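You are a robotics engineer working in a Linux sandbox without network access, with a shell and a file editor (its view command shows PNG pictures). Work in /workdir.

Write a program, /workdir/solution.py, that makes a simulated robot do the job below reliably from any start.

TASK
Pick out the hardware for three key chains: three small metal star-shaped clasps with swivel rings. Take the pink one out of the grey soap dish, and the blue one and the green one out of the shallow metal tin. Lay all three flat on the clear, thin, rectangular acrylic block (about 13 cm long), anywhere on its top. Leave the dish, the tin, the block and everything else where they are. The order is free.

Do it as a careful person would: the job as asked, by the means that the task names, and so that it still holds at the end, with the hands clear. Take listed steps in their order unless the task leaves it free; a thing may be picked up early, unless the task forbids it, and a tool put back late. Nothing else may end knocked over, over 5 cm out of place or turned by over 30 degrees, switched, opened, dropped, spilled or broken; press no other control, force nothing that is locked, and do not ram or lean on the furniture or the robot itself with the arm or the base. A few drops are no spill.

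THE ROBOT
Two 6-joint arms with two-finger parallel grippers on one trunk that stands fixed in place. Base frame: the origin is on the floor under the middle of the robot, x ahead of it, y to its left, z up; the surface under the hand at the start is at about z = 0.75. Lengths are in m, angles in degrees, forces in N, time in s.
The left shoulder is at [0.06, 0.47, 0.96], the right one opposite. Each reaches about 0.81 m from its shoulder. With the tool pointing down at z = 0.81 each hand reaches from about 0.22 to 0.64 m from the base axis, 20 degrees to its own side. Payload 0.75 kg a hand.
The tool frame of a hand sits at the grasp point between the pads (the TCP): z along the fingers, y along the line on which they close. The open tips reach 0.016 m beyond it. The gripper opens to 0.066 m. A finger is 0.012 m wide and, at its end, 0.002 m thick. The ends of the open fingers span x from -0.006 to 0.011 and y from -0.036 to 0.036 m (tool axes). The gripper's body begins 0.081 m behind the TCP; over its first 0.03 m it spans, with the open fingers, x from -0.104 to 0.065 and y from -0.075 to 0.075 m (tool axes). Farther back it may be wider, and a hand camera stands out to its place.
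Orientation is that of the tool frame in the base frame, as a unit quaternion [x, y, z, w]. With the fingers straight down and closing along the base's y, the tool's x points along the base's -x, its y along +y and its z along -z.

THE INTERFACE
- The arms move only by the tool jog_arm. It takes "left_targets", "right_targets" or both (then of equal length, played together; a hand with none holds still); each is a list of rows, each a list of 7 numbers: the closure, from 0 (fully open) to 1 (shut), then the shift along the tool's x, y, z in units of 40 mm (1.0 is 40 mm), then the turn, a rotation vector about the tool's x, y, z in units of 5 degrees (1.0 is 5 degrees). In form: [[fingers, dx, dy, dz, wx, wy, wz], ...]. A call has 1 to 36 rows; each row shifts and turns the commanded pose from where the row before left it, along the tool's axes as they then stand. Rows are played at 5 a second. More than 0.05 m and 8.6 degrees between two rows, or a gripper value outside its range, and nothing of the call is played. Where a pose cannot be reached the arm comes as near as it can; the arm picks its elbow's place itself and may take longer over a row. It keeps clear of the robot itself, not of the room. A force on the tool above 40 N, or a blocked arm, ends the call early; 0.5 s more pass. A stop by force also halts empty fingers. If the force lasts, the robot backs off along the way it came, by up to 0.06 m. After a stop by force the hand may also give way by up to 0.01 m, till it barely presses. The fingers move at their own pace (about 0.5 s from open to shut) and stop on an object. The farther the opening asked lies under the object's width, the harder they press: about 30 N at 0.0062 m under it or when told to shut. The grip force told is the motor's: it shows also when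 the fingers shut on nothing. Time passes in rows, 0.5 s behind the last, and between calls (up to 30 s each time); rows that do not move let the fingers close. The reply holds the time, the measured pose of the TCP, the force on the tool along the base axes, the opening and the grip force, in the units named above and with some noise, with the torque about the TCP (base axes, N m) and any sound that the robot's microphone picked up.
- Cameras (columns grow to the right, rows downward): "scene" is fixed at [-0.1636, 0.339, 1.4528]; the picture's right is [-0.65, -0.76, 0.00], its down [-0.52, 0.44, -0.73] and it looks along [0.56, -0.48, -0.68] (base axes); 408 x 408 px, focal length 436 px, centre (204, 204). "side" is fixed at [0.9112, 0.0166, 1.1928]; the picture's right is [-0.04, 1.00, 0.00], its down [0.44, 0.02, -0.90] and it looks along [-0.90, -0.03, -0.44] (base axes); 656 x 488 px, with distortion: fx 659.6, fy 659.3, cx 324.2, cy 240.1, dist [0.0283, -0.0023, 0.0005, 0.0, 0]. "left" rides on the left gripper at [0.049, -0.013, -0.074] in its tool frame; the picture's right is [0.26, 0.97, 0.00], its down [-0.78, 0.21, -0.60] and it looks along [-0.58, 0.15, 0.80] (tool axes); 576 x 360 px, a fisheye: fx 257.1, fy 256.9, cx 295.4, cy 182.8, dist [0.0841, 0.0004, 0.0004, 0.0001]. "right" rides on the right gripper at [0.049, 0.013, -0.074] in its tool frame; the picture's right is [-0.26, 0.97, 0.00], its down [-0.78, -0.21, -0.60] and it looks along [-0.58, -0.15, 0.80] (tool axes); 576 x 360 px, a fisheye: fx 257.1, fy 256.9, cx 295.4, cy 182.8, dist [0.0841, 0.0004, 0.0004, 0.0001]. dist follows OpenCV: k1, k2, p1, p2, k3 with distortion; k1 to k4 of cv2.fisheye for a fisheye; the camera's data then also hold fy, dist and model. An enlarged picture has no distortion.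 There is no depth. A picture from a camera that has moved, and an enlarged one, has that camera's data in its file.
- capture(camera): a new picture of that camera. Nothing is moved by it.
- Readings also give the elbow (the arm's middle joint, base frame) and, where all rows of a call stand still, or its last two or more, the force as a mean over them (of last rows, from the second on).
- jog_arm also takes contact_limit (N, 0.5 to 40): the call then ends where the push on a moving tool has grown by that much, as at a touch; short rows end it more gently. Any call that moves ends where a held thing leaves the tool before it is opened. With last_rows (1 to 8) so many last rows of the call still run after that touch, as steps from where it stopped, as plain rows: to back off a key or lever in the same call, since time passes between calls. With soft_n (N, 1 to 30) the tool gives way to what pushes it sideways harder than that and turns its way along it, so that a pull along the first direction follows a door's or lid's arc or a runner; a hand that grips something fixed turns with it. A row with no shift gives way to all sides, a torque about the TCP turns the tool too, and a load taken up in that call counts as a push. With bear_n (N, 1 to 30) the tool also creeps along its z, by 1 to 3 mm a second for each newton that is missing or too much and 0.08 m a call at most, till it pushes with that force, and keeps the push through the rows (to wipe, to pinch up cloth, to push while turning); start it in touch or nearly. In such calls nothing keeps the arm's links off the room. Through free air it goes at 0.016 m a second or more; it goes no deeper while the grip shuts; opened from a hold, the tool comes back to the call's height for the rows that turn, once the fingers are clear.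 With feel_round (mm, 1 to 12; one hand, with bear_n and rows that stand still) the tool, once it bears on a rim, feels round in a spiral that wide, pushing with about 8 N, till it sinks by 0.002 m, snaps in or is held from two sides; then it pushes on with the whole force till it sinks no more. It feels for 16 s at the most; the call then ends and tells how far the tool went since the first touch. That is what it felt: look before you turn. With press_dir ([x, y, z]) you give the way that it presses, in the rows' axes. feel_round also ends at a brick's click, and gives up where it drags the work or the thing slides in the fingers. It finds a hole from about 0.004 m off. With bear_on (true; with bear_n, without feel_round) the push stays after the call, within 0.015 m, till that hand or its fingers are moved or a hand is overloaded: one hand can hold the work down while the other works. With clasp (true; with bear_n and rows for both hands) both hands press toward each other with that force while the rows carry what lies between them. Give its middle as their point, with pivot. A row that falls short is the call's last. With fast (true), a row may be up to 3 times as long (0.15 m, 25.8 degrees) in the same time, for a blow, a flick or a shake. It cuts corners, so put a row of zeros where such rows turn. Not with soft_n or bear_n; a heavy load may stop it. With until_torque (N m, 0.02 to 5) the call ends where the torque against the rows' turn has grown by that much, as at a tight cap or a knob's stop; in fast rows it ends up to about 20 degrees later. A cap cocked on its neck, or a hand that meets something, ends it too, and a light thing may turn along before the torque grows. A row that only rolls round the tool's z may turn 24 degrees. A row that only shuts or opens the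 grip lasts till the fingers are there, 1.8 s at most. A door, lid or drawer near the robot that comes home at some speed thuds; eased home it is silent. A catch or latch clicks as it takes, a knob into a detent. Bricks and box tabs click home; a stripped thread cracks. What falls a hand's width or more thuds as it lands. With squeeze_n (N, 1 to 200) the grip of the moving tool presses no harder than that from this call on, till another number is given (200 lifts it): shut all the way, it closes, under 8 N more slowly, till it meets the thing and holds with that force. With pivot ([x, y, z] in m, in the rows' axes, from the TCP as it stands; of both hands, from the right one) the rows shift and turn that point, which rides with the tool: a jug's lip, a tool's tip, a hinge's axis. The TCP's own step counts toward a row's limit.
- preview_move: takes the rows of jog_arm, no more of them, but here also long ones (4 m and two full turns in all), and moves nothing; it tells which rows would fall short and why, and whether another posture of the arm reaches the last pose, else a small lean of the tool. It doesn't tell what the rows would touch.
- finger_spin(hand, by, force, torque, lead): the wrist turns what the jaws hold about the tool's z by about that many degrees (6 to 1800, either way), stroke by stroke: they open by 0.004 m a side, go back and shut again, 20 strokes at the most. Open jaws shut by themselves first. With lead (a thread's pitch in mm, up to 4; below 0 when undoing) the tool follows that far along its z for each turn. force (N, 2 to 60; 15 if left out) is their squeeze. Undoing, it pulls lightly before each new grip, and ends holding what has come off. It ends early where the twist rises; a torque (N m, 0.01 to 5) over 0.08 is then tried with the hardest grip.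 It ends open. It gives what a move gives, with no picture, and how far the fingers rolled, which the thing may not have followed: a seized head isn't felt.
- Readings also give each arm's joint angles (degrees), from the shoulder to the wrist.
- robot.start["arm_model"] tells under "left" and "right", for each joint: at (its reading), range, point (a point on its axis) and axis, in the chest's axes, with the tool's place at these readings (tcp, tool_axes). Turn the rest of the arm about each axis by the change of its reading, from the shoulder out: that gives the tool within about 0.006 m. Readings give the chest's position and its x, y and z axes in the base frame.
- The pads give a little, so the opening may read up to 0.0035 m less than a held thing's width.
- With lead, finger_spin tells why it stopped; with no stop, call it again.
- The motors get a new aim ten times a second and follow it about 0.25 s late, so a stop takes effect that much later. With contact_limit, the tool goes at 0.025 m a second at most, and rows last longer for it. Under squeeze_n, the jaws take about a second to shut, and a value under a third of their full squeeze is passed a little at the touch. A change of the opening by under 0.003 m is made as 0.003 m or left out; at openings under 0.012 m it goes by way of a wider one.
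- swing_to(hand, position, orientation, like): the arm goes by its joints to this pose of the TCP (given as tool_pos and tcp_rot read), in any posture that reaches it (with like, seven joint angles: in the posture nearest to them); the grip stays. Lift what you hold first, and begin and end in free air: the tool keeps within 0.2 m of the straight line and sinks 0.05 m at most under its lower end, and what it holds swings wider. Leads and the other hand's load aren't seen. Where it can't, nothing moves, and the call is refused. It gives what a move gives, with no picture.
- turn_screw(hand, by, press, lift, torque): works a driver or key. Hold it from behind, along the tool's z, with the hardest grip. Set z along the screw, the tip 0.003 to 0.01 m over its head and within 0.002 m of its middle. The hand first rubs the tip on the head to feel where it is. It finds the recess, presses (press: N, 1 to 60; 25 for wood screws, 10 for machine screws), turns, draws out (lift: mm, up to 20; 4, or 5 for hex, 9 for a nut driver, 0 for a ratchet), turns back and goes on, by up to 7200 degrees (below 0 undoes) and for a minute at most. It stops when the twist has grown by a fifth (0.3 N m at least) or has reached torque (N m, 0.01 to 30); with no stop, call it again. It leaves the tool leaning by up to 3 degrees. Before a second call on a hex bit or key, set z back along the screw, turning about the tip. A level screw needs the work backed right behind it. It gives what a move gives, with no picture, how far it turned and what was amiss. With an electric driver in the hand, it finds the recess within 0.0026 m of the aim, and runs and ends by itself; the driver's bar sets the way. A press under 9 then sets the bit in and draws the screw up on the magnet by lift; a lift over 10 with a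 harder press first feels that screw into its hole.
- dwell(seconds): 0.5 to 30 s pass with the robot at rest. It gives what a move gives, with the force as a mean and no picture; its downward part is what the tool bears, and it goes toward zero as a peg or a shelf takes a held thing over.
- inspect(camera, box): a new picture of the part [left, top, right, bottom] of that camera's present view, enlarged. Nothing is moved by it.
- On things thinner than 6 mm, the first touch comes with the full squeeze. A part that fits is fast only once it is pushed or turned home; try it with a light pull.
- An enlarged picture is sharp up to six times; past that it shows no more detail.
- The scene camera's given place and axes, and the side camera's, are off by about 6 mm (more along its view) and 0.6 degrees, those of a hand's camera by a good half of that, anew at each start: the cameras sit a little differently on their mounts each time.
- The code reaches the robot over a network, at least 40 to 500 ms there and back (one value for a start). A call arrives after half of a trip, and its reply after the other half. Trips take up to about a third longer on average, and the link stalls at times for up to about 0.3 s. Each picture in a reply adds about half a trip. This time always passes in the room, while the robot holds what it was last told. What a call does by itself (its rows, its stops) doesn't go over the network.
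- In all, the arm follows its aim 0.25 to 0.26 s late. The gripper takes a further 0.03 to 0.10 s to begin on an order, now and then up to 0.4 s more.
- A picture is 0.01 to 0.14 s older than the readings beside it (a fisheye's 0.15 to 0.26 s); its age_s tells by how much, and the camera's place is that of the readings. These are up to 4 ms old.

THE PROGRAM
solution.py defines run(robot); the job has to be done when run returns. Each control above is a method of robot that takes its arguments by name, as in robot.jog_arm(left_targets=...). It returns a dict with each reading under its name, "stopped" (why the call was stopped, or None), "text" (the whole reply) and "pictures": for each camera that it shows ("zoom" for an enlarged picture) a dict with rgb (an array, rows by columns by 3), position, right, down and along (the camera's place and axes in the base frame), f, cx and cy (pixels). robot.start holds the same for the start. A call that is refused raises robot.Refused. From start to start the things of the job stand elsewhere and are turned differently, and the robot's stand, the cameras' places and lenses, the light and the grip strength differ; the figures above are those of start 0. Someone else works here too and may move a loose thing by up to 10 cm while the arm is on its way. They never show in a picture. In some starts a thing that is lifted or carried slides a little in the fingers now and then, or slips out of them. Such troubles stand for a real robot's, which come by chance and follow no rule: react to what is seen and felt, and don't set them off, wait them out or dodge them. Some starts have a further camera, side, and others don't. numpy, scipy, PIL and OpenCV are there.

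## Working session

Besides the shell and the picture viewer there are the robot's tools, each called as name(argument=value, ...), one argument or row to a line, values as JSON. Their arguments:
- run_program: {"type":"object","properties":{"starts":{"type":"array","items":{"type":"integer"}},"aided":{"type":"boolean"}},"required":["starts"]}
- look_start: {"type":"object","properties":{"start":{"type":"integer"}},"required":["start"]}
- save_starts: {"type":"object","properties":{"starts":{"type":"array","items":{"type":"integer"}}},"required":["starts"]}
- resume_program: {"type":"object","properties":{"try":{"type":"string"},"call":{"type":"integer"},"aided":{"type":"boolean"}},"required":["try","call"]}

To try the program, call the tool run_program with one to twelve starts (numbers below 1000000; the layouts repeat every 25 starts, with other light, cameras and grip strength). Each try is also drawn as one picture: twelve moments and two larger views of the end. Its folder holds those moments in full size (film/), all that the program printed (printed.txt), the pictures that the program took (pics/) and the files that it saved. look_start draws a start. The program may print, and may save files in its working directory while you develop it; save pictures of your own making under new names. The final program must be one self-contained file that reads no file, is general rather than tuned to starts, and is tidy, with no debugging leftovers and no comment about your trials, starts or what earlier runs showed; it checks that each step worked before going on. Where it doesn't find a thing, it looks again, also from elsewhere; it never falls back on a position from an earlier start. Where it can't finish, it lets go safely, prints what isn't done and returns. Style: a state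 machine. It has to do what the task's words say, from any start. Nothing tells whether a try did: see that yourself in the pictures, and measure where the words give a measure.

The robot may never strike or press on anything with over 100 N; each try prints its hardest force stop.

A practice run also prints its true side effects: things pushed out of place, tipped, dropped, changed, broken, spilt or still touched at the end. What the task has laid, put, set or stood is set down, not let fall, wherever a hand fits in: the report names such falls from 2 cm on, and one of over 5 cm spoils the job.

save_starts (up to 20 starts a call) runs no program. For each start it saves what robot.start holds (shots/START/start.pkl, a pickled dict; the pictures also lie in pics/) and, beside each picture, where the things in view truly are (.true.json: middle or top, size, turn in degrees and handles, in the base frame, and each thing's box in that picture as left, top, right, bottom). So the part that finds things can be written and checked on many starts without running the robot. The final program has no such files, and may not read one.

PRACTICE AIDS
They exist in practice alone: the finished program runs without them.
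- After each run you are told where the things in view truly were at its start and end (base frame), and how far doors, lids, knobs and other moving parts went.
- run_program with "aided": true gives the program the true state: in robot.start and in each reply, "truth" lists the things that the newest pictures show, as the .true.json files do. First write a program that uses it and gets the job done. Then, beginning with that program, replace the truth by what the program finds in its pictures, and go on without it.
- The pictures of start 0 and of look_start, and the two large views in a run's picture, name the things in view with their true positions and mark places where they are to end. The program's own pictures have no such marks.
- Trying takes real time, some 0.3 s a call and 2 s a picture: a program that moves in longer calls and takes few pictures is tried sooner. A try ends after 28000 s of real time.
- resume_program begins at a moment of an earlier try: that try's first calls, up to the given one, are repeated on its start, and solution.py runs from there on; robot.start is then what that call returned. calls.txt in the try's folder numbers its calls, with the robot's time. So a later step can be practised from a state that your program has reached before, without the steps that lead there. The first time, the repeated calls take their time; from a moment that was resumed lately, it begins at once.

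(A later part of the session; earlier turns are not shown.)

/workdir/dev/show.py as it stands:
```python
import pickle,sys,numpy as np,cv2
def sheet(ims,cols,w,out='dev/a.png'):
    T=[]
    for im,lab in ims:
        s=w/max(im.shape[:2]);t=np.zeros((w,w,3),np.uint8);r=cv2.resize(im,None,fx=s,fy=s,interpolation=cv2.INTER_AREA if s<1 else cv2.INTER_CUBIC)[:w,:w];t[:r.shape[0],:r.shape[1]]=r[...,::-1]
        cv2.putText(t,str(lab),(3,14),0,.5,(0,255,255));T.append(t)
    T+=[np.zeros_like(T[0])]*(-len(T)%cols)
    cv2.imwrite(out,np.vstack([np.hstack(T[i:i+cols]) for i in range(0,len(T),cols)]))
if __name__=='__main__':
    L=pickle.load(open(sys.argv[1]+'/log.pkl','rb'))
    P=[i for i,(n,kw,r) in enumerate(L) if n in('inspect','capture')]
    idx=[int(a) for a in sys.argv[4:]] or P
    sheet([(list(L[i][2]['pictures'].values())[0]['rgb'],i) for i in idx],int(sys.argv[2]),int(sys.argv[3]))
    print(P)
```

```bash
cd /workdir; python3 - <<'E'
import sys,glob,cv2
sys.path.insert(0,'dev')
from show import sheet
ims=[]
for d in sorted(glob.glob('runs/037_*')):
    f=sorted(glob.glob(d+'/pics/*_zoom.png'))[-1]
    ims.append((cv2.imread(f)[...,::-1],d[-4:]))
sheet(ims,4,400)
import shutil; shutil.copy('dev/a.png','dev/b.png')
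fs=sorted(glob.glob('runs/037_start7408/pics/*_zoom.png'))
sheet([(cv2.imread(f)[...,::-1],f[-12:-9]) for f in fs[10:34]],6,270)
E
cmp solution.py runs/037_start7411/solution.py && cmp solution.py runs/035_start312/solution.py && echo identical; grep -n "import\|open(" solution.py
```

```text
identical
7:from dataclasses import dataclass
9:import cv2
10:import numpy as np
11:from scipy.ndimage import map_coordinates
12:from scipy.optimize import least_squares
13:from scipy.spatial.transform import Rotation
```

View /workdir/dev/b.png

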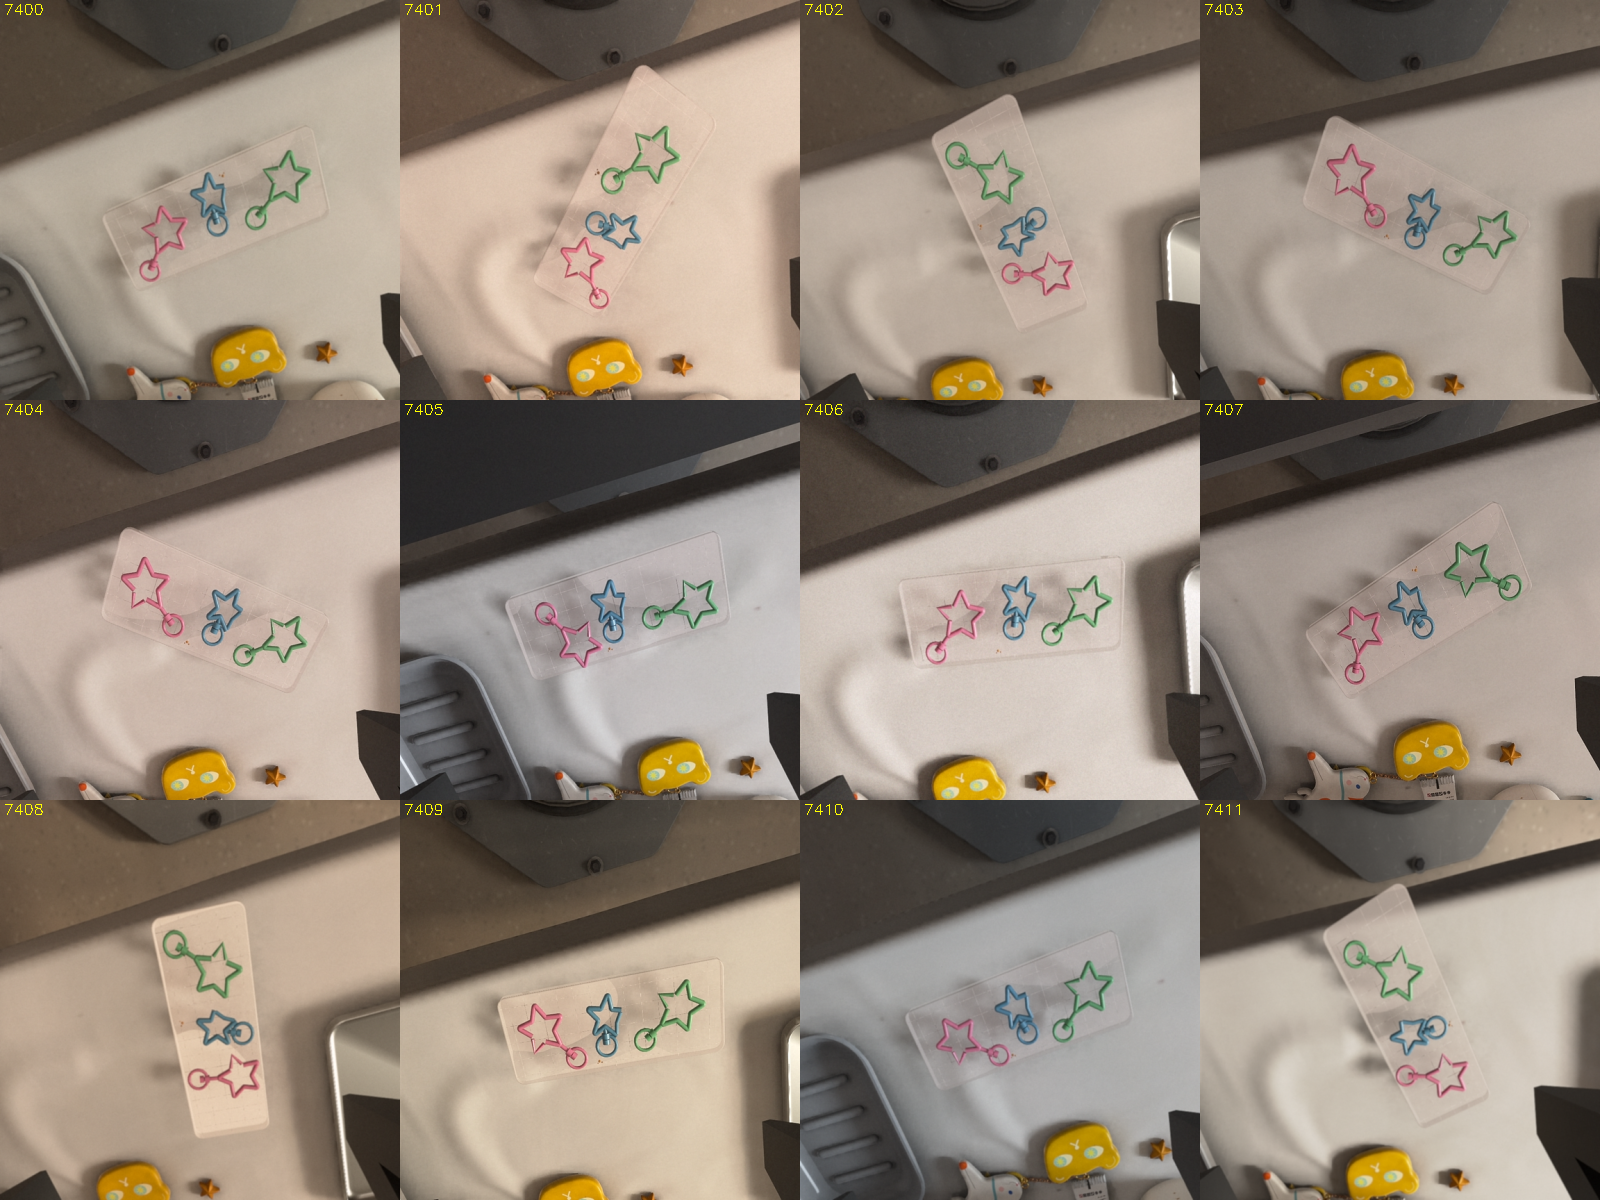

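View /workdir/dev/a.png

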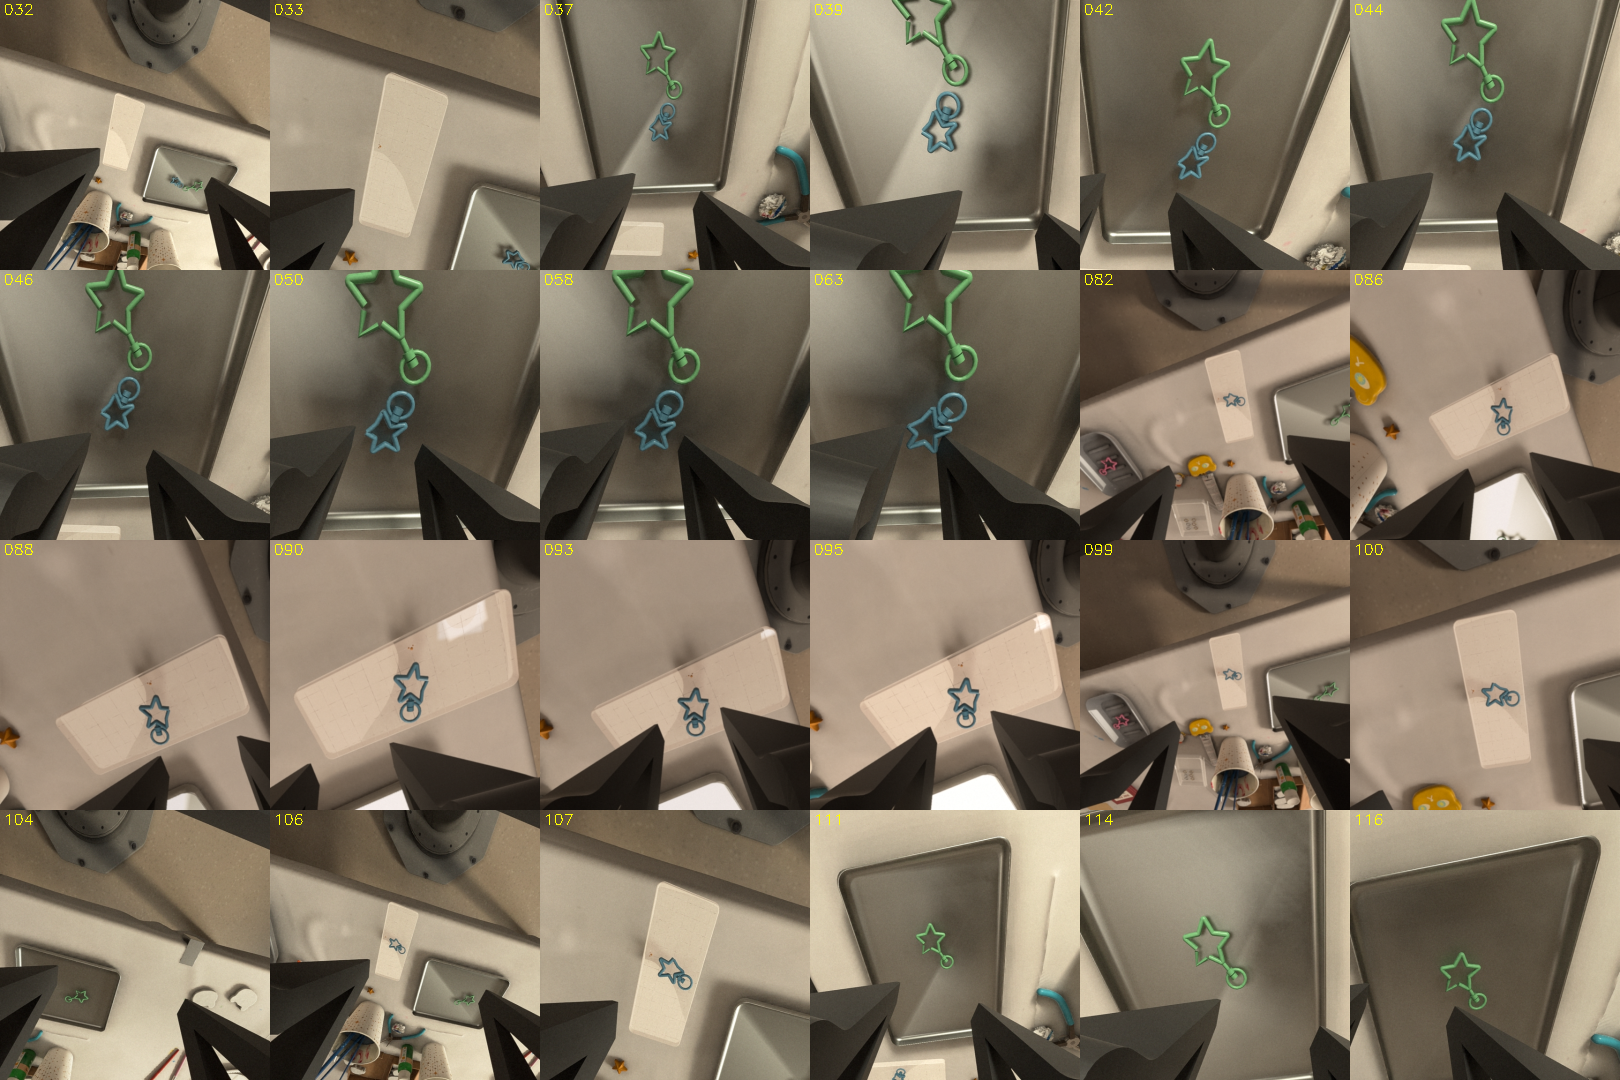

